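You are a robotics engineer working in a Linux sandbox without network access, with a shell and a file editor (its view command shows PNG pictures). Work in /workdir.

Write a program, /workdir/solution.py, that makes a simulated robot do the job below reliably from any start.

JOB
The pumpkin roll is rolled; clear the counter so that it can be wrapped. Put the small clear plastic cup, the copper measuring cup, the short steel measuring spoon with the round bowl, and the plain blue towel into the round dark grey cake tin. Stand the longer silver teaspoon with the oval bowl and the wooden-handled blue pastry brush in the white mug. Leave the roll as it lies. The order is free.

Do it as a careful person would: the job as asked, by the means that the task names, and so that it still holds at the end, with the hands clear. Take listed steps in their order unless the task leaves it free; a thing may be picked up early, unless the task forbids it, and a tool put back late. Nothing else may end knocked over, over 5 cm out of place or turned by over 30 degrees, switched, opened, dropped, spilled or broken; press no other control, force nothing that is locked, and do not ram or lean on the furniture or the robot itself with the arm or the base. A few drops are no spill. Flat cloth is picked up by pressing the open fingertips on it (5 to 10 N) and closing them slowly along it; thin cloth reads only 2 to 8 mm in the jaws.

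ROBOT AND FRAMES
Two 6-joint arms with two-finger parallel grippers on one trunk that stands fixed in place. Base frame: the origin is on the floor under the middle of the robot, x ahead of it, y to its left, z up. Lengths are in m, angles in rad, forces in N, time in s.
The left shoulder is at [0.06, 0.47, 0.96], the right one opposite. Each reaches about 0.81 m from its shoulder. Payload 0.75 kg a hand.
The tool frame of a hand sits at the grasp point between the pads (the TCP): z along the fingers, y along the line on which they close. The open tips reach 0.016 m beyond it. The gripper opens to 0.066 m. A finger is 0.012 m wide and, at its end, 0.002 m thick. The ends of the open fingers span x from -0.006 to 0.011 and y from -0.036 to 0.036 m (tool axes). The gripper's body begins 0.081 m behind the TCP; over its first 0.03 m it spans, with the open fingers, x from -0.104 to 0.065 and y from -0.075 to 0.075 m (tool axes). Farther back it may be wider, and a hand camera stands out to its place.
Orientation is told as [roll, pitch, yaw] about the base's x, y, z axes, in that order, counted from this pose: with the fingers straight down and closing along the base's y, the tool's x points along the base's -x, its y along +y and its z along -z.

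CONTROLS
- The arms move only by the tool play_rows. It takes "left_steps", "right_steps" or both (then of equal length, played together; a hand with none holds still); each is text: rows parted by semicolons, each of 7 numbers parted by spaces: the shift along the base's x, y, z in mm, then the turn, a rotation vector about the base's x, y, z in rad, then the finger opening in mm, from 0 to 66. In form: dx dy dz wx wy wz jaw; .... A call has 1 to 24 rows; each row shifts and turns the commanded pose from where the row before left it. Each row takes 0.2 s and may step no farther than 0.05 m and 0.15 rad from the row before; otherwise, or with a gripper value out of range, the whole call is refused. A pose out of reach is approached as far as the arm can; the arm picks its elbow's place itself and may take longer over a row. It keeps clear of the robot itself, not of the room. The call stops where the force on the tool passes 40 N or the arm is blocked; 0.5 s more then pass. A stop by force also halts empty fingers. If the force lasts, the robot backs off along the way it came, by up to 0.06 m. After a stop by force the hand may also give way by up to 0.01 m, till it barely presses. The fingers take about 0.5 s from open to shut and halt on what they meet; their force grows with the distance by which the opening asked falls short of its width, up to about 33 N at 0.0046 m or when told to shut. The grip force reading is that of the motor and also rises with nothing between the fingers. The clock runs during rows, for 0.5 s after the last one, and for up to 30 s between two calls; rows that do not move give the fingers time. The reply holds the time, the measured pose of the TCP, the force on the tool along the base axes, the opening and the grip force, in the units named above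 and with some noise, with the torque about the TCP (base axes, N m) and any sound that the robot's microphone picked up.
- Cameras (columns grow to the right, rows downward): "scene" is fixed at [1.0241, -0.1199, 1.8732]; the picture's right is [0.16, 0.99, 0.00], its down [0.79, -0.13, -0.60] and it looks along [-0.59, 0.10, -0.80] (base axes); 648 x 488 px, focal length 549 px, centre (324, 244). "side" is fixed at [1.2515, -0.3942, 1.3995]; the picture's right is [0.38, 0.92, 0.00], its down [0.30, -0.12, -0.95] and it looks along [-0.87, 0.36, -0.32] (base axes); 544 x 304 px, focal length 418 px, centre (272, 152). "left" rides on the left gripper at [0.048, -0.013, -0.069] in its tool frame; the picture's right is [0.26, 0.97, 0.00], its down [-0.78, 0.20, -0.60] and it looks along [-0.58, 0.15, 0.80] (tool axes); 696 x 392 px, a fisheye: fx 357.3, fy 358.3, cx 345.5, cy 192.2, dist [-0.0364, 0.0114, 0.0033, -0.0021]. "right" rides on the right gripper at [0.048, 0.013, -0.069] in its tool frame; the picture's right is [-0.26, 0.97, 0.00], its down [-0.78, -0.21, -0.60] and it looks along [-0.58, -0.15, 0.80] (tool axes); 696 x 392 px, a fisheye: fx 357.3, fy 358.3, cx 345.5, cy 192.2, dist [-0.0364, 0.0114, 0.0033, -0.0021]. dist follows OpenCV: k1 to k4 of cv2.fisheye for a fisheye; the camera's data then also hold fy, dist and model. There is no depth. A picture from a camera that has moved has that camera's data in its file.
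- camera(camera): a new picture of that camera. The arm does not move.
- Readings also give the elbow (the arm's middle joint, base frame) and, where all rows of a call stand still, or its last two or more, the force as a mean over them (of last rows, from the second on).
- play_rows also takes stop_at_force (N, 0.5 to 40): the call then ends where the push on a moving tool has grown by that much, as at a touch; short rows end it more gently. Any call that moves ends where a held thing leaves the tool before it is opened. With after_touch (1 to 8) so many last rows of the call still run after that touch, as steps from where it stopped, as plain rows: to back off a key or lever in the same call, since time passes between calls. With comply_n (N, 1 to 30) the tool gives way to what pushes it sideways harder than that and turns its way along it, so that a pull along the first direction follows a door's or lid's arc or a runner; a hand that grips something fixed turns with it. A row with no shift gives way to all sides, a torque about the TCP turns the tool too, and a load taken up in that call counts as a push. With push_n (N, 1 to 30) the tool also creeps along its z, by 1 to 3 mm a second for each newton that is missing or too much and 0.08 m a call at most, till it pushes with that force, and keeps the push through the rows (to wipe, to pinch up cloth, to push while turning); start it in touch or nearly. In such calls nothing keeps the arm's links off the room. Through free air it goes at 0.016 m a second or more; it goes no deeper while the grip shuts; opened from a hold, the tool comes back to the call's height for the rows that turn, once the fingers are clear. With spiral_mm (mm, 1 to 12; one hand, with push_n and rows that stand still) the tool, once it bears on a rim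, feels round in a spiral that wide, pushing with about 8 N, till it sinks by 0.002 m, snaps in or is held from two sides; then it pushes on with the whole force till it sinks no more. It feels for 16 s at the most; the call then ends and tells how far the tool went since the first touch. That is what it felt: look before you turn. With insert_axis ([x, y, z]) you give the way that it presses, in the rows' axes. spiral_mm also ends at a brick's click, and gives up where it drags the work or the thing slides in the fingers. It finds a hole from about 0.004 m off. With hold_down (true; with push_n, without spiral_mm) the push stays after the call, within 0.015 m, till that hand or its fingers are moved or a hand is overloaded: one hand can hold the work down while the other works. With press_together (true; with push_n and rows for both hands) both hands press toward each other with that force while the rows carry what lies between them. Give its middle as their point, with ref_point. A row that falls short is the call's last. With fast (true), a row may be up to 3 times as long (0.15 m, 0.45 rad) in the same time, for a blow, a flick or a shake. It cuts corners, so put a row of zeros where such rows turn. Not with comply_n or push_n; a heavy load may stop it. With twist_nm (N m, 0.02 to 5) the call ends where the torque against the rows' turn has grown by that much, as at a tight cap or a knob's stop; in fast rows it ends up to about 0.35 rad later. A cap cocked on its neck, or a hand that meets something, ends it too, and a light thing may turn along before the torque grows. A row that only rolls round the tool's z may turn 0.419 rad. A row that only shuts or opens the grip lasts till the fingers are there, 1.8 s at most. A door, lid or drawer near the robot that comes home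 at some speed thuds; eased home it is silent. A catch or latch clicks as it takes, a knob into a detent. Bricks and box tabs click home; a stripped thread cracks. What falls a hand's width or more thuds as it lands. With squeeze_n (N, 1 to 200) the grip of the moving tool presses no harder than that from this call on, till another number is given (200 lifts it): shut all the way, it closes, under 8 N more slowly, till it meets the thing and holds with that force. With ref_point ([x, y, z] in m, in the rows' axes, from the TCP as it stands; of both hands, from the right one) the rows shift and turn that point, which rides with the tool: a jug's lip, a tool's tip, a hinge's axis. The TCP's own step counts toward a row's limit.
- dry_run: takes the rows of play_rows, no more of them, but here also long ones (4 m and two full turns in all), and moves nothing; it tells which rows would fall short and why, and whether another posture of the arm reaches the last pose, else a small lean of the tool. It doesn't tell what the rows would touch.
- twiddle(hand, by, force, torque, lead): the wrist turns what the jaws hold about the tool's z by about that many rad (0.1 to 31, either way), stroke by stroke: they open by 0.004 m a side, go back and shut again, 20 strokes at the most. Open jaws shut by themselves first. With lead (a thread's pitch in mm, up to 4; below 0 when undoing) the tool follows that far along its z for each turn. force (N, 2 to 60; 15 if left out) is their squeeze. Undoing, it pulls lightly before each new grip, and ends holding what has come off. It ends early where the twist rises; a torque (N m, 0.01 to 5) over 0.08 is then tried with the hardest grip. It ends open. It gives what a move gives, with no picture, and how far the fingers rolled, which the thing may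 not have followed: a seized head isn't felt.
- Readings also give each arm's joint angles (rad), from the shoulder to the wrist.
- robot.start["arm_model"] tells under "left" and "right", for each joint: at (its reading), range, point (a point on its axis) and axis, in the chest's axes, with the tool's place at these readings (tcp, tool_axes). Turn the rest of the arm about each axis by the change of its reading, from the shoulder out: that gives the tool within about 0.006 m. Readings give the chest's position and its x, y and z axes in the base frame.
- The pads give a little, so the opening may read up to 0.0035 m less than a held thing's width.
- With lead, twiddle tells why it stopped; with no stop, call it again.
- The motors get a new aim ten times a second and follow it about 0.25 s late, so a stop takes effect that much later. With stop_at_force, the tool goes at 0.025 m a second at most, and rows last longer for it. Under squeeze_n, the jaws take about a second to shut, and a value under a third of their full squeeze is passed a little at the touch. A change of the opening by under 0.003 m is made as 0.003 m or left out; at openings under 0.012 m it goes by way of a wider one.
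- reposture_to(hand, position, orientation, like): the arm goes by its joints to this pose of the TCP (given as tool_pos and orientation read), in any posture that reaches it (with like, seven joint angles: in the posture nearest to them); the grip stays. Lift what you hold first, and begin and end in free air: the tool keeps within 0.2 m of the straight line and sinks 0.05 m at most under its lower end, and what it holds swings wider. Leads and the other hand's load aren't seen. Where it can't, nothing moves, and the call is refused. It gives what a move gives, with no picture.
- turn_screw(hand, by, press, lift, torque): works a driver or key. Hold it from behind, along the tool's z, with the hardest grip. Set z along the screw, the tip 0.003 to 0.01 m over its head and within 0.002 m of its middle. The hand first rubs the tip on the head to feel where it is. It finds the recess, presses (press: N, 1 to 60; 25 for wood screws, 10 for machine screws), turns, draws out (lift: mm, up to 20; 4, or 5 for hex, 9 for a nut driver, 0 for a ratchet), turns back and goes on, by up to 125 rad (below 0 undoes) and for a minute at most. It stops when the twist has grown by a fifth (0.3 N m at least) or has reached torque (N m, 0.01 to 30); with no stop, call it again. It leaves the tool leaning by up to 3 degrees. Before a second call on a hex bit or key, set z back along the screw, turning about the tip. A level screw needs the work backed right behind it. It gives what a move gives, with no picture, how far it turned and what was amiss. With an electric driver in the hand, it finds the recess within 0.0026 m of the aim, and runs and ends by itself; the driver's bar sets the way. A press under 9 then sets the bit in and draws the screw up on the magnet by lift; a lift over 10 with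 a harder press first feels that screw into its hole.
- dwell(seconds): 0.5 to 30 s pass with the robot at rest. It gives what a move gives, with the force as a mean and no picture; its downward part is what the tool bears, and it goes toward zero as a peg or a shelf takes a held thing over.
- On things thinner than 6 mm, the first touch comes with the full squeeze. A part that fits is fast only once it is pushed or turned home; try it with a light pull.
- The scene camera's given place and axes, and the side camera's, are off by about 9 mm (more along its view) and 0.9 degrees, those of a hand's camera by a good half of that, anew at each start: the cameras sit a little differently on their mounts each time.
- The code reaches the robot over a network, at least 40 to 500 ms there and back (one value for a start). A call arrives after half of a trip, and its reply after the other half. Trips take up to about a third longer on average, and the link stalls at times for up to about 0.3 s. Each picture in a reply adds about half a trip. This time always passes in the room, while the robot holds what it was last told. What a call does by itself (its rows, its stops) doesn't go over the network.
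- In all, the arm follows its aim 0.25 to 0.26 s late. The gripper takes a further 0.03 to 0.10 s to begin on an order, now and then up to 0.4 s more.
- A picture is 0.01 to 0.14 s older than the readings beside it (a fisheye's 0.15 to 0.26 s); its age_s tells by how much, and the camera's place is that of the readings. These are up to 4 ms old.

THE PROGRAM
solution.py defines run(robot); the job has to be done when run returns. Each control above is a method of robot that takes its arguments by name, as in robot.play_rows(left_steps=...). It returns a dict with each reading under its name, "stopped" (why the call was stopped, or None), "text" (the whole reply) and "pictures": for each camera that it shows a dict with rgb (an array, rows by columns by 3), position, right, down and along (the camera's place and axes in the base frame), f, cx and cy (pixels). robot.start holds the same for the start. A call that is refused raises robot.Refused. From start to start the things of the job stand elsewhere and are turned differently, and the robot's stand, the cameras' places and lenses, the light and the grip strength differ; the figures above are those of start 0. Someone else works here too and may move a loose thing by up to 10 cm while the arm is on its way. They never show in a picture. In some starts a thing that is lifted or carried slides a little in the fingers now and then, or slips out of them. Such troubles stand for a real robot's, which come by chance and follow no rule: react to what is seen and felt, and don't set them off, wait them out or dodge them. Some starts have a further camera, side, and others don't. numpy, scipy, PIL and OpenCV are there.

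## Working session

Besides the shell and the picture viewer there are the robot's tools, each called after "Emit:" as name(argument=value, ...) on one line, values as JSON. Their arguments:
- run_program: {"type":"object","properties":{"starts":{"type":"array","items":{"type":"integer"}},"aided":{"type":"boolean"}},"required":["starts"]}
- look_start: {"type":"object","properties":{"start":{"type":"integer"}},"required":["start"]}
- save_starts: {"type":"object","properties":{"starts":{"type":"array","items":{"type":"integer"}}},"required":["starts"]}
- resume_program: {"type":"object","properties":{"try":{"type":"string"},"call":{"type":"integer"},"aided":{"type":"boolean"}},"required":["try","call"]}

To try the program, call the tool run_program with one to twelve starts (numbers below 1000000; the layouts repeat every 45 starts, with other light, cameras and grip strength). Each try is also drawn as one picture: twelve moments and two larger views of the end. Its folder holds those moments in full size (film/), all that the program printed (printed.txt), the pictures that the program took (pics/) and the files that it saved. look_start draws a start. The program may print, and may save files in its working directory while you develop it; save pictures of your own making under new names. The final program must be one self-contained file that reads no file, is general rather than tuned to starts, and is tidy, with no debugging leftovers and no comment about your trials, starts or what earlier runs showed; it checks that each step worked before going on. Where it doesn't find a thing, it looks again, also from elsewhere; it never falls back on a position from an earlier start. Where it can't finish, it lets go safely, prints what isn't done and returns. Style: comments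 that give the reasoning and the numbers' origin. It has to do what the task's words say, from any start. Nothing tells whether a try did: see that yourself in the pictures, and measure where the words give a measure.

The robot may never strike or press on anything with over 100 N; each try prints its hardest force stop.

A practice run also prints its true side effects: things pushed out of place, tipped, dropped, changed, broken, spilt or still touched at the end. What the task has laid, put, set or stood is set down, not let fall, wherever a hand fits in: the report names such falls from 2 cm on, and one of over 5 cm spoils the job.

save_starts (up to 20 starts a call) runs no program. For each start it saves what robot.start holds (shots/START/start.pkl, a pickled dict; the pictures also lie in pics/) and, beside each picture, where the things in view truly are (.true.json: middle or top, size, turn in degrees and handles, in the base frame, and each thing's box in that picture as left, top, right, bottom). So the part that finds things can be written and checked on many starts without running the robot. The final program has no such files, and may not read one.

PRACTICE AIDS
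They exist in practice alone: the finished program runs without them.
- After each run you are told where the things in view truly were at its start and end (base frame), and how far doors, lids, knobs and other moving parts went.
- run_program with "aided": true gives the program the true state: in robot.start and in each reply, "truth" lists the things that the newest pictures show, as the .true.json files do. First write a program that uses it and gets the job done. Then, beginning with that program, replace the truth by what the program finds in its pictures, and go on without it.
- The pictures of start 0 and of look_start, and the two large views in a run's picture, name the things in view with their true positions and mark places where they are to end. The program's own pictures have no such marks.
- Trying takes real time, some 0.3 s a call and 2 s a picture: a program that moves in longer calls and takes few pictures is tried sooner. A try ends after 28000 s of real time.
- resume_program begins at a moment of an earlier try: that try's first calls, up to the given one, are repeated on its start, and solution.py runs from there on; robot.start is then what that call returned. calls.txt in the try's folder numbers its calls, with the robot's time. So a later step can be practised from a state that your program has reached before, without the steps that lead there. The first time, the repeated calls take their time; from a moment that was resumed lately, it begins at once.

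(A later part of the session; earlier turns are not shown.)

View /tmp/m.png

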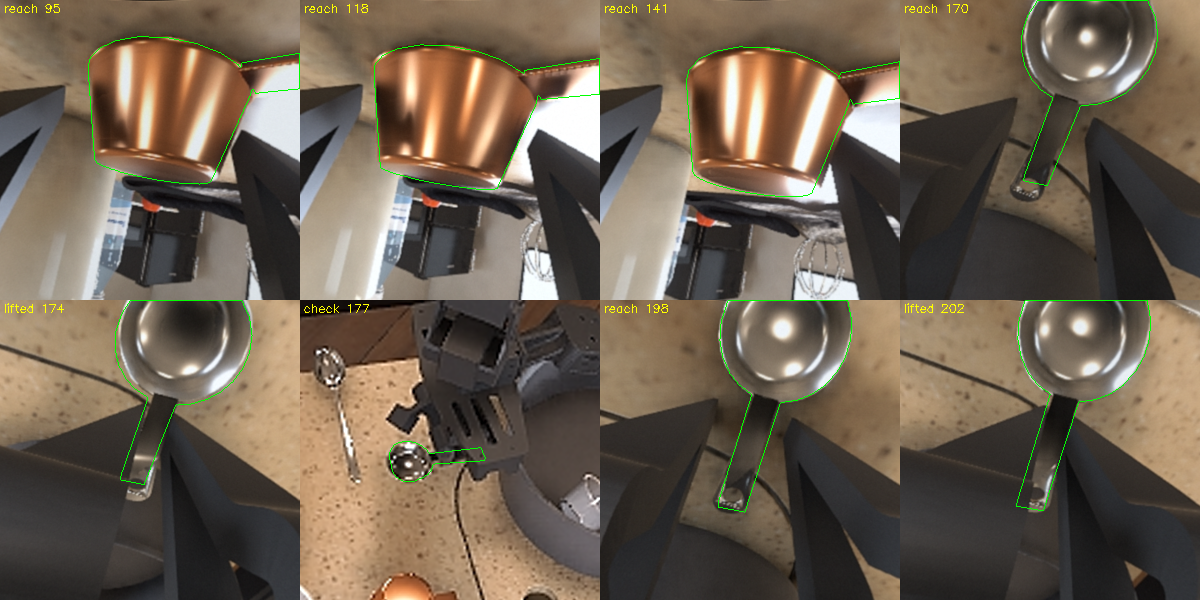

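```bash
cd /workdir && wc -l src/* && cat build.sh && cat src/a_head.py src/b_kin.py src/c_cam.py
```

```text
   79 src/a_head.py
   80 src/b_kin.py
  267 src/c_cam.py
   36 src/d_hand.py
  135 src/e_arm.py
  176 src/f_things.py
  249 src/g_see.py
  113 src/h_route.py
  261 src/i_plan.py
  221 src/j_watch.py
  258 src/k_job.py
 1875 total
#!/bin/sh
cd /workdir; if [ "$1" = final ]; then cat src/[a-z]_*.py > solution.py; else cat src/[a-z]_*.py exp/dbg.py > solution.py; fi
python -m py_compile solution.py && (python -m pyflakes solution.py 2>/dev/null; wc -l solution.py)
"""Clear the counter: two cups, the measuring spoon and the towel go into the cake tin,
the teaspoon and the pastry brush are stood in the mug.

Lengths are in m, angles in rad; a pose is a pair (position, rotation matrix).
"""
import copy
from contextlib import suppress
from functools import cached_property

import cv2
import numpy as np
from scipy.ndimage import distance_transform_edt, map_coordinates
from scipy.spatial.transform import Rotation

TOP = 0.91                      # height of a standard counter; the calibration takes up the rest
UP = np.array([0.0, 0.0, 1.0])
DOWN = np.diag([-1.0, 1.0, -1.0])   # tool axes at roll = pitch = yaw = 0
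deg = np.radians


class Trouble(Exception):
    """A step did not work; the caller looks again and retries."""


class NoWay(Trouble):
    """Nothing has moved, for no fitting move was found."""


# ---------------------------------------------------------------- geometry

def rot(vector):
    return Rotation.from_rotvec(vector).as_matrix()


def rotvec(matrix):
    return Rotation.from_matrix(matrix).as_rotvec()


def about(axis, angle):
    """Rotations about x, y or z (axis 0, 1, 2) for an array of angles."""
    angle = np.asarray(angle, float)
    i, j = (axis + 1) % 3, (axis + 2) % 3
    m = np.zeros(angle.shape + (3, 3))
    m[..., axis, axis] = 1
    m[..., i, i] = m[..., j, j] = np.cos(angle)
    m[..., j, i] = np.sin(angle)
    m[..., i, j] = -m[..., j, i]
    return m


def apply(matrix, vector):
    return np.einsum('...ij,...j->...i', matrix, vector)


def inverse(matrix):
    return np.swapaxes(matrix, -1, -2)


def unit(vector):
    return vector / np.linalg.norm(vector, axis=-1, keepdims=True)


def heading(angle):
    angle = np.asarray(angle, float)
    return np.stack([np.cos(angle), np.sin(angle), np.zeros(angle.shape)], -1)


def wrap(angle):
    return (angle + np.pi) % (2 * np.pi) - np.pi


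def tool_axes(azimuth, tilt, roll=0.0):
    """Fingers leaning from straight down by `tilt` toward `azimuth`, rolled about themselves."""
    return about(2, azimuth) @ about(1, -np.asarray(tilt)) @ about(2, roll) @ DOWN


def combinations(*lists):
    return [a.ravel() for a in np.meshgrid(*lists, indexing='ij')]


# ---------------------------------------------------------------- kinematics

# Links and joint ranges, as robot.start["arm_model"] tells them.
UPPER_ARM, FOREARM, HAND = 0.3059, 0.300, 0.1997
CRANK = 0.1963                  # the elbow lies this far off the upper arm's zero direction
SHOULDER = {'left': np.array([0.06, 0.47, 0.96]), 'right': np.array([0.06, -0.47, 0.96])}
MIRROR = {'left': np.array([-1.0, 1, 1, -1, 1, -1]), 'right': np.ones(6)}
# Inside the true ranges by 0.1 rad; the elbow and the wrist also stay 0.3 rad from straight,
# where the arm's own solver could switch to another posture.
LOW = np.array([-2.0, -1.7, CRANK + 0.3, -2.2, 0.3, -2.95])
HIGH = np.array([2.0, 1.12, 3.0, 2.2, 2.1, 2.95])


def forward(q):
    """Elbow, wrist and TCP from the shoulder, and the tool's axes, for arrays of joint angles."""
    waist = about(2, q[..., 0])
    forearm = waist @ about(1, q[..., 1] + q[..., 2])
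    axes = forearm @ about(2, q[..., 3]) @ about(1, q[..., 4]) @ about(2, q[..., 5])
    elbow = UPPER_ARM * (waist @ about(1, q[..., 1] + CRANK))[..., 2]
    wrist = elbow + FOREARM * forearm[..., 2]
    return elbow, wrist, wrist + HAND * axes[..., 2], axes


def backward(tcp, axes):
    """Elbow-up joint angles for TCPs given from the shoulder; out of reach the elbow is straight."""
    x, y, z = np.moveaxis(tcp - HAND * axes[..., 2], -1, 0)
    cosine = (x * x + y * y + z * z - UPPER_ARM ** 2 - FOREARM ** 2) / (2 * UPPER_ARM * FOREARM)
    bend = np.arccos(np.clip(cosine, -1, 1))
    waist = np.arctan2(y, x)
    lean = (np.arctan2(np.hypot(x, y), z)
            - np.arctan2(FOREARM * np.sin(bend), UPPER_ARM + FOREARM * np.cos(bend)))
    m = inverse(about(2, waist) @ about(1, lean + bend)) @ axes
    return np.stack([waist, lean - CRANK, bend + CRANK, np.arctan2(m[..., 1, 2], m[..., 0, 2]),
                     np.arccos(np.clip(m[..., 2, 2], -1, 1)),
                     np.arctan2(m[..., 2, 1], -m[..., 2, 0])], -1)


def slack(q):
    """How far the tightest joint is from its limit; negative where the pose is out of reach."""
    return np.minimum(q - LOW, HIGH - q).min(-1)


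class Kinematics:
    """Where an arm truly is. `errors` holds what the calibration finds: six joint offsets,
    shift and turn of the arm's base, shift and turn of the camera on the hand."""

    # Expected sizes: the task names 2 to 6 degrees at the hand (mostly the light wrist joints)
    # and about 5 mm and half a degree for the camera's mount.
    SPREAD = np.array([.012, .008, .008, .035, .035, .035] + [.002] * 3 + [.007] * 3
                      + [.004] * 3 + [.006] * 3)

    def __init__(self, side):
        self.side = side
        self.errors = np.zeros(18)

    def joints(self, reply):
        return np.array(reply[self.side + '_joint angles'])[[0, 1, 3, 4, 5, 6]] * MIRROR[self.side]

    def nominal(self, q):
        """The tool's pose as the robot itself reckons it."""
        _, _, tcp, axes = forward(q)
        return SHOULDER[self.side] + tcp, axes

    def chain(self, q, errors=None):
        """True elbow, wrist, TCP and tool axes at these joint readings."""
        e = self.errors if errors is None else errors
        base, turn = SHOULDER[self.side] + e[6:9], rot(e[9:12])
        *points, axes = forward(q + e[:6])
        return *(base + point @ turn.T for point in points), turn @ axes

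    def pose(self, q):
        return self.chain(q)[2:]

    def solve(self, tcp, axes):
        """Joint readings at which the tool truly has this pose."""
        e = self.errors
        turn = rot(e[9:12])
        return backward((tcp - SHOULDER[self.side] - e[6:9]) @ turn, turn.T @ axes) - e[:6]


# ---------------------------------------------------------------- pictures

class View:
    """One picture with its lens and, after calibration, its true pose. `arm` carries the camera;
    `screens` are hulls of what stood in its way."""

    def __init__(self, picture, arm=None, screens=()):
        self.rgb, self.screens = picture['rgb'], screens
        self.focal = np.array([picture['f'], picture.get('fy', picture['f'])])
        self.centre = np.array([picture['cx'], picture['cy']])
        self.dist = np.array(picture['dist']) if picture.get('model') == 'fisheye' else None
        u, _, vt = np.linalg.svd(np.array([picture['right'], picture['down'], picture['along']]).T)
        self.mount = np.array(picture['position'], float), u @ vt
        self.arm = arm
        if arm:
            self.q, self.opening = arm.q.copy(), arm.opening
            tcp, axes = arm.nominal(self.q)
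            self.mount = (self.mount[0] - tcp) @ axes, axes.T @ self.mount[1]
        self.nudge = np.zeros(6)        # shift and turn of this one picture
        self.place()

    def pose_with(self, errors):
        position, axes = self.mount
        if self.arm:
            _, _, tcp, tool = self.arm.chain(self.q, errors)
            position, axes = tcp + tool @ (position + errors[12:15]), tool @ rot(errors[15:]) @ axes
        return position + self.nudge[:3], rot(self.nudge[3:]) @ axes

    def place(self):
        self.position, self.axes = self.pose_with(self.arm.errors if self.arm else None)

    def stretch(self, angle):
        """The fisheye's radius in the picture over the angle off its axis."""
        a, k = np.minimum(angle, 1.4) ** 2, self.dist
        return 1 + a * (k[0] + a * (k[1] + a * (k[2] + a * k[3])))

    def project(self, points):
        p = (points - self.position) @ self.axes
        if self.dist is None:
            return p[..., :2] / np.maximum(p[..., 2:], 1e-3) * self.focal + self.centre
        radius = np.hypot(p[..., :1], p[..., 1:2]) + 1e-12
        angle = np.arctan2(radius, p[..., 2:])
        return p[..., :2] * (angle * self.stretch(angle) / radius) * self.focal + self.centre

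    def rays(self, pixels):
        """Unit directions in the camera's own axes."""
        p = (pixels - self.centre) / self.focal
        if self.dist is None:
            return unit(np.concatenate([p, np.ones_like(p[..., :1])], -1))
        radius = np.linalg.norm(p, axis=-1, keepdims=True) + 1e-12
        angle = radius
        for _ in range(6):
            angle = radius / self.stretch(angle)
        return np.concatenate([p * np.sin(angle) / radius, np.cos(angle)], -1)

    def cover(self, parts):
        """The mask of the pixels that these convex clusters of points cover."""
        mask = np.zeros(self.rgb.shape[:2], np.uint8)
        for part in parts:
            if ((part - self.position) @ self.axes[:, 2]).min() > 0:
                fill_hull(mask, self.project(part))
        return mask

    @cached_property
    def colours(self):
        return colours(self)

    @cached_property
    def clear(self):
        return self.unblocked() & (1 - self.cover(self.screens))

    def unblocked(self):
        """The mask of the pixels that show the room, not the hand's own fingers."""
        mask = np.zeros(self.rgb.shape[:2], np.uint8)
        if self.arm:
            tcp, axes = self.arm.pose(self.q)
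            fingers = tcp + finger_points(self.opening, np.linspace(.016, -.072, 23)) @ axes.T
            mask = self.cover(finger[i:i + 2].reshape(-1, 3) for i in range(22)
                              for finger in fingers.reshape(2, 23, 6, 3))
            # The lens leaves the corners black.
            mask |= cv2.circle(np.ones_like(mask), tuple(self.centre.astype(int)), 365, 0, -1)
        return cv2.erode(1 - mask, np.ones((11, 11)), borderValue=0)


def fill_hull(image, pixels, value=1):
    corners = np.round(np.clip(pixels, -4000, 4000) * 16).astype(np.int32)
    cv2.fillConvexPoly(image, cv2.convexHull(corners), value, cv2.LINE_8, 4)


class Grid:
    """A map of part of the counter from above: rows run along x, columns along y."""

    COARSE = 8      # pixel places are smooth, so they are worked out for every eighth cell only

    def __init__(self, low, high, cell=0.001):
        self.low, self.cell = np.array(low[:2], float), cell
        size = (np.array(high[:2]) - self.low) / cell / self.COARSE
        self.shape = tuple(int(n) * self.COARSE for n in np.ceil(size))

    def points(self, z=TOP, every=1):
        x, y = (self.low[i] + (np.arange(0, self.shape[i], every) + (every - 1) / 2) * self.cell
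                for i in (0, 1))
        return np.stack(np.broadcast_arrays(x[:, None], y[None], z), -1)

    def at(self, index, z=TOP):
        xy = self.low + np.asarray(index) * self.cell
        return np.concatenate([xy, np.full(xy.shape[:-1] + (1,), z)], -1)

    def index(self, points):
        return (points[..., :2] - self.low) / self.cell

    def enlarge(self, coarse):
        return cv2.resize(coarse.astype(np.float32), self.shape[::-1])

    def pixels(self, view, z=TOP):
        return self.enlarge(view.project(self.points(z, self.COARSE)))

    def footprint(self, view, z=TOP):
        """The length on the counter that one pixel of the view covers."""
        square = ((self.points(z, self.COARSE) - view.position) ** 2).sum(-1)
        return self.enlarge(square / max(view.position[2] - z, 0.01) / view.focal[0])


def blur(image, sigma):
    return cv2.GaussianBlur(image, (0, 0), sigma)


def masked_blur(image, mask, sigma):
    return blur(image * mask, sigma) / (blur(mask, sigma) + 1e-4)


def sample(image, pixels):
    return cv2.remap(image, pixels, None, cv2.INTER_LINEAR)


# ---------------------------------------------------------------- calibration

# The counter is speckled and flat. Matching its speckles between pictures ties all cameras
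# together, and the hands' pictures then tell the errors of the arms to within a millimetre.

WORK_AREA = (0.2, -0.48), (0.9, 0.8)      # what the two arms reach of the counter, with a margin


def speckles(view, grid):
    """The counter's speckles as this view shows them from above, and where it shows them."""
    rgb = view.rgb.astype(np.float32)
    red, green, blue = cv2.split(blur(rgb, 2))
    light = (red + green + blue) / 3
    beige = (light > 0.5 * np.percentile(light, 90)) & (red >= 0.99 * blue) & (blue > 0.45 * red)
    beige = cv2.erode(beige.astype(np.float32), np.ones((5, 5)), borderValue=0)
    pixels = grid.pixels(view)
    mask = ((sample(beige, pixels) > 0.5) & (grid.footprint(view) < 0.0045)).astype(np.float32)
    per_cell = grid.cell * view.focal[0] / (view.position[2] - TOP)
    grey = sample(blur(np.log(rgb.mean(-1) + 10), max(0.3, 0.3 * per_cell)), pixels)
    # Speckles are 2 to 6 mm across; clipping keeps the edges of things from outweighing them.
    band = (masked_blur(grey, mask, 1.1) - masked_blur(grey, mask, 3)) * mask
    return np.clip(band / (masked_blur(np.abs(band), mask, 6) + 1e-3), -2.5, 2.5), mask


def match_speckles(first, second, reach, half=16, spacing=20, most=40):
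    """Pairs of map cells that show the same patch of counter and agree with one another."""
    (a, mask_a), (b, mask_b) = first, second
    size, rim = (2 * half + 1,) * 2, half + reach + 1
    shared = cv2.blur(mask_a, size) * cv2.blur(mask_b, size)
    spots = np.argwhere(shared[rim:-rim:spacing, rim:-rim:spacing] > 0.7) * spacing + rim
    pairs = []
    for i, j in np.random.default_rng(0).permutation(spots)[:most]:
        score = cv2.matchTemplate(b[i - rim + 1:i + rim, j - rim + 1:j + rim],
                                  a[i - half:i + half + 1, j - half:j + half + 1],
                                  cv2.TM_CCORR_NORMED)
        _, best, _, (v, u) = cv2.minMaxLoc(score)
        if best < 0.4 or min(u, v) == 0 or max(u, v) == 2 * reach:
            continue
        # A parabola through the peak's neighbours gives the fraction of a cell.
        before, after = score[[u - 1, u], [v, v - 1]], score[[u + 1, u], [v, v + 1]]
        peak = (u, v) + (before - after) / (2 * (before + after - 2 * best) - 1e-9)
        score[max(u - 3, 0):u + 4, max(v - 3, 0):v + 4] = 0
        if score.max() < 0.85 * best:
            pairs.append([(i, j), peak + (i - reach, j - reach)])
    if len(pairs) < 8:
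        return None
    here, there = np.array(pairs, np.float32).transpose(1, 0, 2).copy()
    model, agree = cv2.estimateAffine2D(here, there, ransacReprojThreshold=2.5 + reach / 20)
    if model is None or agree.sum() < 8:
        return None
    return here[agree.ravel() > 0], there[agree.ravel() > 0]


def link_terms(a, b, rays_a, rays_b):
    """By what angles b misses the counter points that a sees, the derivative of that by the
    shifts and turns of a and of b, and the points' distances from b."""
    def crossed(v):
        return inverse(np.cross(np.eye(3), v[:, None]))
    slope = rays_a @ a.axes.T
    slope = slope / slope[:, 2:]
    reach = slope * (TOP - a.position[2])
    onto_counter = np.eye(3) - slope[:, :, None] * UP
    offset = a.position + reach - b.position
    distance, toward = np.linalg.norm(offset, axis=1), unit(offset)
    across = (np.eye(3) - toward[:, :, None] * toward[:, None]) / distance[:, None, None]
    seen = rays_b @ b.axes.T
    moved = across @ onto_counter
    derivative = np.concatenate([moved, moved @ crossed(reach), -across, -crossed(seen)], -1)
    return toward - seen, derivative, distance


def adjust(arms, views, links):
    """Gauss-Newton fit of the arms' errors and the pictures' nudges; gives the median miss."""
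    # The scene camera is off by about 9 mm and 0.9 degrees; a hand's picture only by rounding.
    spread = np.concatenate([Kinematics.SPREAD] * len(arms) + [
        np.repeat((.0004, .001) if view.arm else (.008, .012), 3) for view in views])
    ends = np.cumsum([18] * len(arms) + [6] * len(views))
    for step in range(8):
        state = np.concatenate([arm.errors for arm in arms] + [view.nudge for view in views])
        effect = {}
        for view, end in zip(views, ends[len(arms):]):
            effect[view] = np.zeros((6, len(state)))
            effect[view][:, end - 6:end] = np.eye(6)
            for k in range(18 if view.arm else 0):
                position, axes = view.pose_with(view.arm.errors + 1e-6 * np.eye(18)[k])
                effect[view][:, 18 * arms.index(view.arm) + k] = 1e6 * np.r_[
                    position - view.position, rotvec(axes @ view.axes.T)]
        normal, gradient, misses = np.diag(spread ** -2.0), state / spread ** 2, []
        for a, b, rays_a, rays_b in links:
            residual, derivative, distance = link_terms(a, b, rays_a, rays_b)
            miss = np.linalg.norm(residual, axis=1) * distance
            misses.append(miss)
            # A match is good to 0.5 mm; once the fit is near, wrong ones lose their weight.
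            weight = (distance / 0.0005) ** 2 / (1 + (miss / (0.02 if step < 3 else 0.0007)) ** 2)
            weighted = (derivative * weight[:, None, None]).reshape(-1, 12).T
            both = np.vstack([effect[a], effect[b]])
            normal += both.T @ (weighted @ derivative.reshape(-1, 12)) @ both
            gradient += both.T @ (weighted @ residual.ravel())
        parts = np.split(state - np.linalg.solve(normal, gradient), ends[:-1])
        for arm, part in zip(arms, parts):
            arm.errors = part
        for view, part in zip(views, parts[len(arms):]):
            view.nudge = part
            view.place()
    return np.median(np.concatenate(misses))


def calibrate(arms, views):
    """Fit the arms and the scene camera (the first view); tells whether the fit can be trusted."""
    grid = Grid(*WORK_AREA)
    # Uncalibrated pictures are up to 40 mm apart on the counter, fitted ones under 5 mm.
    for reach, partners in (40, 3), (40, 3), (5, 5):
        maps = [speckles(view, grid) for view in views]
        links, count = [], dict.fromkeys(views, 0)
        for i, a in enumerate(views[1:], 1):
            overlap = [(maps[i][1][::8, ::8] * mask[::8, ::8]).sum() * (j != i)
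                       for j, (_, mask) in enumerate(maps)]
            for j in {0, *np.argsort(overlap)[-partners:]} - {i}:
                cells = match_speckles(maps[i], maps[j], reach)
                if cells:
                    b = views[j]
                    links.append((a, b, *(unit(grid.at(c) - v.position) @ v.axes
                                          for v, c in zip((a, b), cells))))
                    count[a] += len(cells[0])
                    count[b] += len(cells[0])
        if not links:
            return False
        miss = adjust(arms, views, links)
    tied = [view.arm for view in views if count[view] >= 30]
    return miss < 0.001 and None in tied and all(tied.count(arm) >= 4 for arm in arms)
```

```bash
cd /workdir && cat src/d_hand.py src/e_arm.py
```

```text
# ---------------------------------------------------------------- the hand's shape

OPEN = 0.066


def box(x, y, z, spacing):
    """Points on the faces of a box."""
    axes = [np.linspace(a, b, int(np.ceil((b - a) / spacing)) + 1) for a, b in (x, y, z)]
    points = np.stack(combinations(*axes), -1)
    return points[((points == points.min(0)) | (points == points.max(0))).any(1)]


# Sections through a finger, measured in pictures of the hand: z, the two edges in x, and the
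# inner and outer face in y from the pad.
FINGER = np.array([[.016, -.003, .008, 0, .002], [-.02, -.018, .018, .002, .017],
                   [-.043, -.027, .027, .004, .025], [-.072, -.021, .021, .007, .029]])


def finger_points(opening, heights=(.016, .01, .003, -.005, -.013, -.022, -.032, -.043, -.057)):
    """Points along the edges of both fingers, in tool axes, for one opening or an array of them."""
    z = np.array(heights)
    x0, x1, y0, y1 = (np.interp(-z, -FINGER[:, 0], column) for column in FINGER.T[1:])
    one = np.array([(x, y, z) for x in (x0, (x0 + x1) / 2, x1) for y in (y0, y1)])
    one = one.transpose(2, 0, 1).reshape(-1, 3) + np.multiply.outer(opening, [(0, 0.5, 0)])
    return np.concatenate([one, one * (1, -1, 1)], -2)


def palm_parts(side):
    """The finger rail, the camera, the housing opposite it and the motor, in tool axes."""
    y = -.014 if side == 'left' else .014
    camera = [(x, y + dy, z) for x, z in ((.04, -.08), (.055, -.072), (.063, -.081), (.052, -.092))
              for dy in (-.008, .008)]
    return [box((-.022, .022), (-.076, .076), (-.107, -.072), .018), np.array(camera),
            box((-.107, -.055), (-.024, .024), (-.14, -.1), .027),
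            box((-.03, .03), (-.03, .03), (-.2, -.14), .03)]

# ---------------------------------------------------------------- moving an arm

class Arm(Kinematics):
    """Moves the tool to true poses, making up for the lag of the soft joints."""

    # Measured between command and reading: each joint trails by its friction band.
    BAND = np.array([.003, .016, .007, .003, .004, .004])

    def __init__(self, robot, side):
        super().__init__(side)
        self.robot = robot
        self.palm = np.vstack(palm_parts(side))
        self.jaw = OPEN                 # the opening that is asked for
        self.held = None                # the thing in the fingers, in tool axes
        self.parked = False
        self.aim = None                 # the commanded pose, while it is known
        self.sense = np.zeros(6, int)   # the way each joint last turned
        self.trim = np.zeros((3, 6))    # by sense: what the lag model has lately missed
        self.read(robot.start)
        self.goal = self.q              # where the last move was meant to end
        self.lens = View(robot.start['pictures'][side], self)

    def read(self, reply):
        self.reply = reply
        self.q = self.joints(reply)
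        self.opening = reply[self.side + '_opening']

    def lag(self, q, sense):
        """By how much the command has to lead; the arm's weight sags shoulder and elbow."""
        elbow, wrist, tcp, _ = forward(q)
        levers = np.array([elbow, wrist, tcp])[:, :2] @ heading(q[0])[:2]
        sag = 0, levers @ (.026, .03, .014), .006, 0, 0, 0
        return self.BAND * sense + self.trim[sense, range(6)] - sag

    def sync(self):
        """Rows are steps from the commanded pose, which a stop leaves unknown: set it anew."""
        self.sense[:] = 0
        tcp, axes = self.nominal(self.q + self.lag(self.q, self.sense))
        self.read(self.robot.reposture_to(
            hand=self.side, position=tcp.tolist(), like=list(self.reply[self.side + '_joint angles']),
            orientation=Rotation.from_matrix(axes @ DOWN).as_euler('xyz').tolist()))
        self.aim, self.goal = (tcp, axes), self.q

    def play(self, rows, **options):
        """Play rows of (shift, turn, opening)."""
        text = ['%.3f %.3f %.3f %.5f %.5f %.5f %.1f' % (*shift * 1000, *turn, jaw * 1000)
                for shift, turn, jaw in rows]
        for part in np.array_split(text, -(-len(text) // 24)):
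            self.read(self.robot.play_rows(**{self.side + '_steps': ';'.join(part)}, **options))
            if self.reply['stopped']:
                self.aim = None
                raise Trouble('the %s arm stopped: %s' % (self.side, self.reply['stopped']))

    def follow(self, path, step=0.035, learn=True):
        """Go through joint waypoints at about `step` a row, easing in and out. Without `learn`
        the move may end in touch."""
        if self.aim is None:
            self.sync()
        path = densify(np.vstack([self.q, path]))
        tcp, axes = self.nominal(path)
        effort = np.maximum(np.linalg.norm(np.diff(tcp, axis=0), axis=1), np.linalg.norm(
            rotvec(axes[1:] @ inverse(axes[:-1])), axis=1) * 0.27)     # 0.13 rad count as 35 mm
        effort = np.r_[0, np.cumsum(effort + 1e-9)]
        speeds = np.r_[0.5, np.ones(int(effort[-1] / step)), 0.6, 0.2]
        rows, turned, run = [], path[0].copy(), np.zeros(6)
        for mark in np.cumsum(speeds) / speeds.sum() * effort[-1]:
            q = np.array([np.interp(mark, effort, joint) for joint in path.T])
            moving = np.abs(q - turned) > 0.0016        # one count of the encoders
            sense = np.where(moving, np.sign(q - turned), self.sense).astype(int)
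            run = np.where(sense == self.sense, run, 0) + moving * np.abs(q - turned)
            turned[moving], self.sense = q[moving], sense
            aim = self.nominal(q + self.lag(q, sense))
            shift, turn = aim[0] - self.aim[0], rotvec(aim[1] @ self.aim[1].T)
            parts = int(max(np.linalg.norm(shift) / 0.049, np.linalg.norm(turn) / 0.148)) + 1
            rows += [(shift / parts, turn / parts, self.jaw)] * parts
            self.aim = aim
        self.goal, self.parked = path[-1], False
        self.play(rows)
        if learn:
            # Joints that were well under way show their true lag.
            missed = np.clip(self.goal - self.q, -0.01, 0.01) * (run > 0.012)
            self.trim[self.sense, range(6)] += 0.6 * missed
            self.trim = np.clip(self.trim, -0.015, 0.015)

    def slide(self, tcp, axes=None, step=0.012, learn=True):
        """Go in a straight line; gives how far the tool ended from this place."""
        here, turned = self.pose(self.q)
        turn = np.zeros(3) if axes is None else rotvec(axes @ turned.T)
        count = int(max(np.linalg.norm(tcp - here) / 0.01, np.linalg.norm(turn) / 0.05)) + 1
        shares = np.arange(1, count + 1)[:, None] / count
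        path = self.solve(here + shares * (tcp - here), rot(shares * turn) @ turned)
        self.follow(np.clip(path, LOW - 0.05, HIGH + 0.05), step, learn)
        return self.pose(self.q)[0] - tcp

    def set_jaw(self, opening, **options):
        self.jaw = opening
        self.play([(np.zeros(3), np.zeros(3), opening)], **options)

    def holds(self):
        """Empty fingers shut to 0; the towel reads 2 mm or more."""
        return bool(self.held) and self.opening > 0.001 and 'left the tool' not in str(self.reply['stopped'])

    def picture(self, screens=()):
        self.read(self.robot.dwell(seconds=0.8))        # the exposure takes a moment to adapt
        return View(self.robot.camera(camera=self.side)['pictures'][self.side], self, screens)

    def tip(self):
        """Points on the fingers and on what they hold, in tool axes."""
        return np.vstack([finger_points(self.opening)] + ([self.held.cloud[:60]] if self.held else []))

    def hulls(self):
        """Convex clusters of points that enclose the arm as it stands."""
        elbow, wrist, tcp, axes = self.chain(self.q)
        cube = box(*[(-.045, .045)] * 3, 0.09)
        hand = palm_parts(self.side) + np.split(finger_points(self.opening, (.016, -.043, -.072)), 2)
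        return ([np.vstack([a + cube, b + cube]) for a, b in
                 ((SHOULDER[self.side], elbow), (elbow, wrist), (wrist, tcp - 0.14 * axes[:, 2]))]
                + [tcp + part @ axes.T for part in hand])

    def field(self, *postures):
        """Around the arm as it stands, and in these postures too."""
        elbow, wrist, tcp, axes = self.chain(np.array([self.q, *postures]))
        joints = [SHOULDER[self.side] + 0 * tcp, elbow, wrist, tcp - 0.14 * axes[..., 2]]
        links = np.linspace(joints[:-1], joints[1:], 16).reshape(-1, 1, 3) + box(*[(-.03, .03)] * 3, 0.03)
        hand = carried(np.vstack([self.palm, self.tip()]), tcp, axes)
        return Field(np.vstack([*links, *hand]), 0.01, 0.015)


def densify(path, step=0.04):
    """Joint waypoints no more than `step` apart."""
    pieces = [np.linspace(a, b, int(np.abs(b - a).max() / step) + 2)[1:]
              for a, b in zip(path, path[1:])]
    return np.vstack([path[:1], *pieces])
```

```bash
cd /workdir && cat src/f_things.py src/h_route.py
```

```text
# ---------------------------------------------------------------- the things of the job

LEVEL, FLIPPED = np.eye(3), about(0, np.pi)


def circle(z, radius, x=0.0, across=None, count=24):
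    """A level circle, or an ellipse if `across` gives its half width."""
    return heading(np.arange(count) * 2 * np.pi / count) * (radius, across or radius, 0) + (x, 0, z)


def section(x, width, low, high):
    y = width / 2
    return np.array([(x, -y, low), (x, -y, high), (x, y, high), (x, y, low)])


def spread_out(points, count):
    """Some of the points, each the farthest from those before it, so that the first few already
    outline the shape."""
    chosen, distance = [], np.linalg.norm(points - points.mean(0), axis=1) + 1
    for _ in range(count):
        chosen.append(points[distance.argmax()])
        distance = np.minimum(distance, np.linalg.norm(points - chosen[-1], axis=1))
    return np.array(chosen)


class Field:
    """A table of the distance from a cloud of balls of this radius."""

    REACH = 0.07

    def __init__(self, cloud, cell, radius=0.0):
        self.cell, self.low = cell, cloud.min(0) - self.REACH - radius
        self.size = cloud.max(0) + self.REACH + radius - self.low
        empty = np.ones((self.size / cell).astype(int) + 2, bool)
        empty[tuple(np.round((cloud - self.low) / cell).astype(int).T)] = False
        self.table = np.float32(distance_transform_edt(empty) * cell - radius)

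    def distance(self, points):
        points = points - self.low
        inside = (points > 0) & (points < self.size)
        inside = inside[..., 0] & inside[..., 1] & inside[..., 2]
        distance = np.full(inside.shape, self.REACH)
        distance[inside] = map_coordinates(self.table, points[inside].T / self.cell, order=1)
        return distance


class Kind:
    """The shape of a thing in its own axes, which start under the middle of its bowl or head,
    with x along its handle. Each part is (colour, outline, outline, ...), lofted between these.
    Each grip is (x, z, width, round): where the fingers take it, by a round body or a flat handle."""

    def __init__(self, name, *parts, rests=(LEVEL,), grips=(), squeeze=200):
        self.name, self.grips, self.squeeze = name, np.array(grips), squeeze
        self.rests = rests      # the ways it may lie
        self.parts = [(colour, [np.vstack(pair) for pair in zip(outlines, outlines[1:])])
                      for colour, *outlines in parts]
        surface = []
        for _, *outlines in parts:
            for a, b in zip(outlines, outlines[1:]):
                for outline in np.linspace(a, b, int(np.abs(b - a).max() / 0.002) + 2):
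                    after = np.roll(outline, 1, 0)
                    steps = int(np.linalg.norm(after - outline, axis=1).max() / 0.002) + 1
                    surface += list(np.linspace(outline, after, steps, endpoint=False))
        self.cloud, self.field = spread_out(np.vstack(surface), 250), Field(np.vstack(surface), 0.002)
        self.middle = self.parts[0][1][0].mean(0)
        self.radius = np.linalg.norm(self.cloud - self.middle, axis=1).max()
        self.span = self.cloud[:, 0].min(), self.cloud[:, 0].max()
        self.handled = self.span[1] > 1.2 * self.cloud[:, 1].max()
        self.colours = {colour: [hull for same, hulls in self.parts if same == colour for hull in hulls]
                        for colour, _ in self.parts if colour}


def cup_rests(slope):
    """Upside down, upright, or on its side, rolled at most until its tab meets the counter."""
    return [FLIPPED, LEVEL, *about(1, slope - np.pi / 2) @ about(2, np.linspace(-2.03, 2.03, 7))]


# All sizes were measured in calibrated pictures.
TIN_FLOOR, TIN_RIM, TIN_INSIDE = TOP + 0.004, TOP + 0.075, 0.095
MUG_FLOOR, MUG_RIM, MUG_INSIDE = TOP + 0.010, TOP + 0.095, 0.035
TIN = Kind('cake tin', ('dark', circle(0, .098), circle(.075, .103)),
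           (None, circle(.004, TIN_INSIDE), circle(.075, .098)))
MUG = Kind('mug', ('pale', circle(0, .038), circle(.095, .039)),
           ('white', circle(.094, .039), circle(.095, .039)),
           (None, circle(.01, MUG_INSIDE), circle(.095, MUG_INSIDE)),
           ('pale', *(section(0, .013, .023, .031) @ about(1, -turn) * (1.2, 1, 1) + (.039, 0, .053)
                      for turn in np.linspace(0, np.pi, 6))))
CLEAR_CUP = Kind('clear cup', ('grey', circle(0, .017), circle(.033, .023)),
                 ('grey', section(.023, .014, .032, .033), section(.038, .014, .032, .033)),
                 rests=cup_rests(0.18), grips=[(0, .0165, .044, True)], squeeze=8)
COPPER_CUP = Kind('copper cup', ('copper', circle(0, .019), circle(.03, .028)),
                  ('copper', section(.028, .016, .029, .03), section(.046, .016, .029, .03)),
                  rests=cup_rests(0.29), grips=[(0, .015, .054, True)], squeeze=20)
MEASURING_SPOON = Kind('measuring spoon', ('steel', circle(0, .012), circle(.014, .018)),
                       ('steel', section(.018, .009, .011, .013), section(.066, .011, .009, .012)),
                       rests=(LEVEL, about(1, 0.2), FLIPPED),
                       grips=[(x, .011, .009, False) for x in (.033, .04, .05)])
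TEASPOON = Kind('teaspoon', ('steel', circle(.002, .014, 0, .009), circle(.009, .023, 0, .0145)),
                ('steel', section(.023, .005, .009, .011), section(.05, .006, .009, .011),
                 section(.117, .01, .001, .003)),
                rests=(LEVEL, FLIPPED), grips=[(x, .008, .007, False) for x in (.04, .08, .09, .1)])
BRUSH = Kind('pastry brush',
             ('blue', section(-.027, .036, 0, .011), section(.027, .036, 0, .011)),
             ('wood', section(.027, .025, .001, .009), section(.08, .017, .001, .009),
              section(.179, .017, .001, .009)),
             grips=[(x, .005, .024 if x < .06 else .018, False) for x in (.045, .055, .095, .115, .135)])
# The towel as it hangs from the fingers, in tool axes.
TOWEL = Kind('towel', ('blue', circle(.016, .06, 0, .01), circle(.11, .08, 0, .04)))


def standing(kind, end, foot, top, spin):
    """Position and axes of a utensil whose head (end = 1) or handle (end = -1) stands at `foot`
    and which leans from there through `top`."""
    x, y, z = np.moveaxis(top - foot, -1, 0)
    azimuth, lean = np.arctan2(y, x), np.arctan2(np.hypot(x, y), z)
    axes = about(2, azimuth) @ about(1, lean) @ about(2, spin - azimuth) @ about(1, -end * np.pi / 2)
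    return foot - axes @ (kind.span[end < 0], 0, 0.005), axes


class Thing:
    """A thing of known shape at a pose."""

    level = None        # the height of what it lies on

    def __init__(self, kind, position, axes):
        self.kind, self.position, self.axes = kind, position, axes

    @classmethod
    def lying(cls, kind, spot, yaw, rest=0, level=TOP):
        """With the middle of its first part over `spot`."""
        axes = about(2, yaw) @ kind.rests[rest]
        middle = axes @ kind.middle
        thing = cls(kind, np.r_[spot[:2] - middle[:2], level - (kind.cloud @ axes[2]).min()], axes)
        thing.yaw, thing.rest, thing.level = yaw, rest, level
        return thing

    @classmethod
    def leaning(cls, kind, end, mug, azimuth, foot, spin):
        """Against the mug's rim at `azimuth`, its lower end `foot` from the middle toward there."""
        axis, side = mug.middle * (1, 1, 0), heading(azimuth)
        thing = cls(kind, *standing(kind, end, axis + foot * side + MUG_FLOOR * UP,
                                    axis + (MUG_INSIDE - 0.004) * side + MUG_RIM * UP, azimuth + spin))
        thing.azimuth, thing.foot = azimuth, foot
        return thing

    def shifted(self, shift):
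        thing = copy.copy(self)
        thing.position = self.position + shift
        return thing

    def carried(self, tcp, axes):
        """For a thing given in tool axes: where it is with the tool at this pose."""
        return Thing(self.kind, tcp + axes @ self.position, axes @ self.axes)

    def seen_from(self, tcp, axes):
        return Thing(self.kind, (self.position - tcp) @ axes, axes.T @ self.axes)

    def world(self, points):
        return self.position + points @ self.axes.T

    def distance(self, points):
        return self.kind.field.distance((points - self.position) @ self.axes)

    @property
    def middle(self):
        return self.world(self.kind.middle)

    @property
    def cloud(self):
        return self.world(self.kind.cloud)

    @property
    def hulls(self):
        return [self.world(hull) for _, hulls in self.kind.parts for hull in hulls]


# ---------------------------------------------------------------- keeping clear

class Room:
    """What the hand has to keep clear of: the counter, `firm` shapes, and `loose` ones that a
    thing in the hand may nudge aside."""

    FAR = 0.035

    def __init__(self, firm=(), loose=(), floor=TOP):
        self.firm, self.loose, self.floor = list(firm), list(loose), floor

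    def distance(self, points, radius=0.0):
        """Of balls from the nearest shape, up to FAR; the counter is not counted."""
        distance = np.full(points.shape[:-1], self.FAR)
        for shape in self.firm + self.loose:
            distance = np.minimum(distance, shape.distance(points) - radius)
        return distance

    def least(self, points):
        """The least distance for each entry of the first axis."""
        return self.distance(points).min(tuple(range(1, points.ndim - 1)))

    def gap(self, points, radius=0.0):
        """The least distance of each set of balls from the things and the counter."""
        return np.minimum(self.distance(points, radius), points[..., 2] - radius - self.floor).min(-1)

    def body_gap(self, arm, q):
        """The same for the forearm (35 mm thick about its axis) and the hand but its fingers."""
        elbow, wrist, tcp, axes = arm.chain(q)
        forearm = np.linspace(elbow, wrist, 8, axis=-2)
        return np.minimum(self.gap(forearm, 0.035), self.gap(carried(arm.palm, tcp, axes)))

    def whole_gap(self, arm, q):
        return np.minimum(self.body_gap(arm, q), self.gap(carried(arm.tip(), *arm.pose(q))))


def carried(points, tcp, axes):
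    """Points given in tool axes, for each of the tool's poses."""
    return tcp[..., None, :] + points @ inverse(axes)


def route(arm, goal, room):
    """Joint waypoints to `goal` that keep 30 mm clear, or as much as the two ends allow. If they
    can, they also pass higher than the mug, for it may be moved while the arm is on its way."""
    shoulder_up = np.array([0, -1.0, 0, 0, 0, 0])       # lifts the hand about 0.6 m a rad
    lifts = sorted(zip(*combinations(*[(0, .07, .14, .22, .32, .45)] * 2)), key=sum)
    clear = []
    for first, last in lifts:
        path = np.array([arm.q, arm.q + first * shoulder_up, goal + last * shoulder_up, goal])
        dense = densify(path, 0.03)
        tcp, axes = arm.pose(dense)
        gone = np.r_[0, np.cumsum(np.linalg.norm(np.diff(tcp, axis=0), axis=1))]

        def keeps(values, slope, enough):
            needed = np.minimum(values[0] + slope * gone, values[-1] + slope * (gone[-1] - gone))
            return (values >= np.minimum(needed - 0.004, enough)).all()

        if keeps(room.whole_gap(arm, dense), 0.2, 0.03):
            clear.append(path[1:])
            if keeps(carried(arm.tip(), tcp, axes)[..., 2].min(1), 0.5, MUG_RIM + 0.01):
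                return path[1:]
    if not clear:
        raise NoWay('no free way for the %s arm' % arm.side)
    return clear[0]


def visibility(view, clear, points):
    pixels = np.round(view.project(points)).astype(int)
    return clear[np.clip(pixels[..., 1], 0, len(clear) - 1),
                 np.clip(pixels[..., 0], 0, clear.shape[1] - 1)]


def best_view(arm, spots, earlier, room, distance, roll=None):
    """Joint angles from which the hand's camera adds the most to the `earlier` views of `spots`.
    `roll` asks for a wrist angle."""
    random, count = np.random.default_rng(len(earlier)), 5000
    lens = arm.lens
    lens.opening = arm.opening
    lens.place()
    lens_tcp, lens_axes = arm.pose(lens.q)
    # The picture is free of the fingers from its top edge down to about row 120.
    eye, ray = lens.mount[0], lens.mount[1] @ lens.rays(np.array([lens.centre[0], 95]))
    target = spots[random.integers(len(spots), size=count)]
    outward = np.arctan2(*(target - SHOULDER[arm.side]).T[1::-1])
    axes = tool_axes(outward + random.uniform(-1.6, 1.6, count), random.uniform(-.3, 1.1, count),
                     random.uniform(-np.pi, np.pi, count))
    tcp = target - apply(axes, eye + ray * distance * random.uniform(1, 1.5, (count, 1)))
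    q = arm.solve(tcp, axes)
    usable = (slack(q) > 0.05) & ((axes @ ray)[:, 2] < -0.55)
    if roll is not None:
        usable &= np.abs(q[:, 5] - roll) < 0.6
    tcp, axes, q = (a[usable][:400] for a in (tcp, axes, q))
    sight = spots - (tcp + axes @ eye)[:, None]
    length, sight = np.linalg.norm(sight, axis=-1), unit(sight)
    worth = (visibility(lens, lens.unblocked(), lens_tcp + (spots - tcp[:, None]) @ axes @ lens_axes.T)
             * np.maximum(-sight[..., 2], 0) * np.minimum(1, distance / length))
    for view in earlier:
        # A second look is worth little from the same side and more from another.
        before = unit(spots - view.position)
        near = np.linalg.norm(spots - view.position, axis=-1) < 1.7 * distance
        apart = 1 - np.exp(-((sight - before) ** 2).sum(-1) / 0.2)
        worth *= np.where(near & (visibility(view, view.unblocked(), spots) > 0),
                          0.25 + 0.45 * apart, 1)
    worth /= 1 + 0.05 * np.abs(q - arm.q).max(1, keepdims=True)
    order = np.argsort(-worth.mean(1))
    order = order[room.whole_gap(arm, q[order]) > 0.03][:3000 // len(spots)]
    # Nothing may stand in the line of sight.
    lines = spots[:, None] + sight[order][:, :, None] * np.arange(0.025, distance, 0.01)[:, None]
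    worth = (worth[order] * ramp(room.distance(lines).min(-1), 0.003, 0.012)).mean(1)
    if not worth.any():
        raise NoWay('no place to look from')
    return q[order[worth.argmax()]]
```

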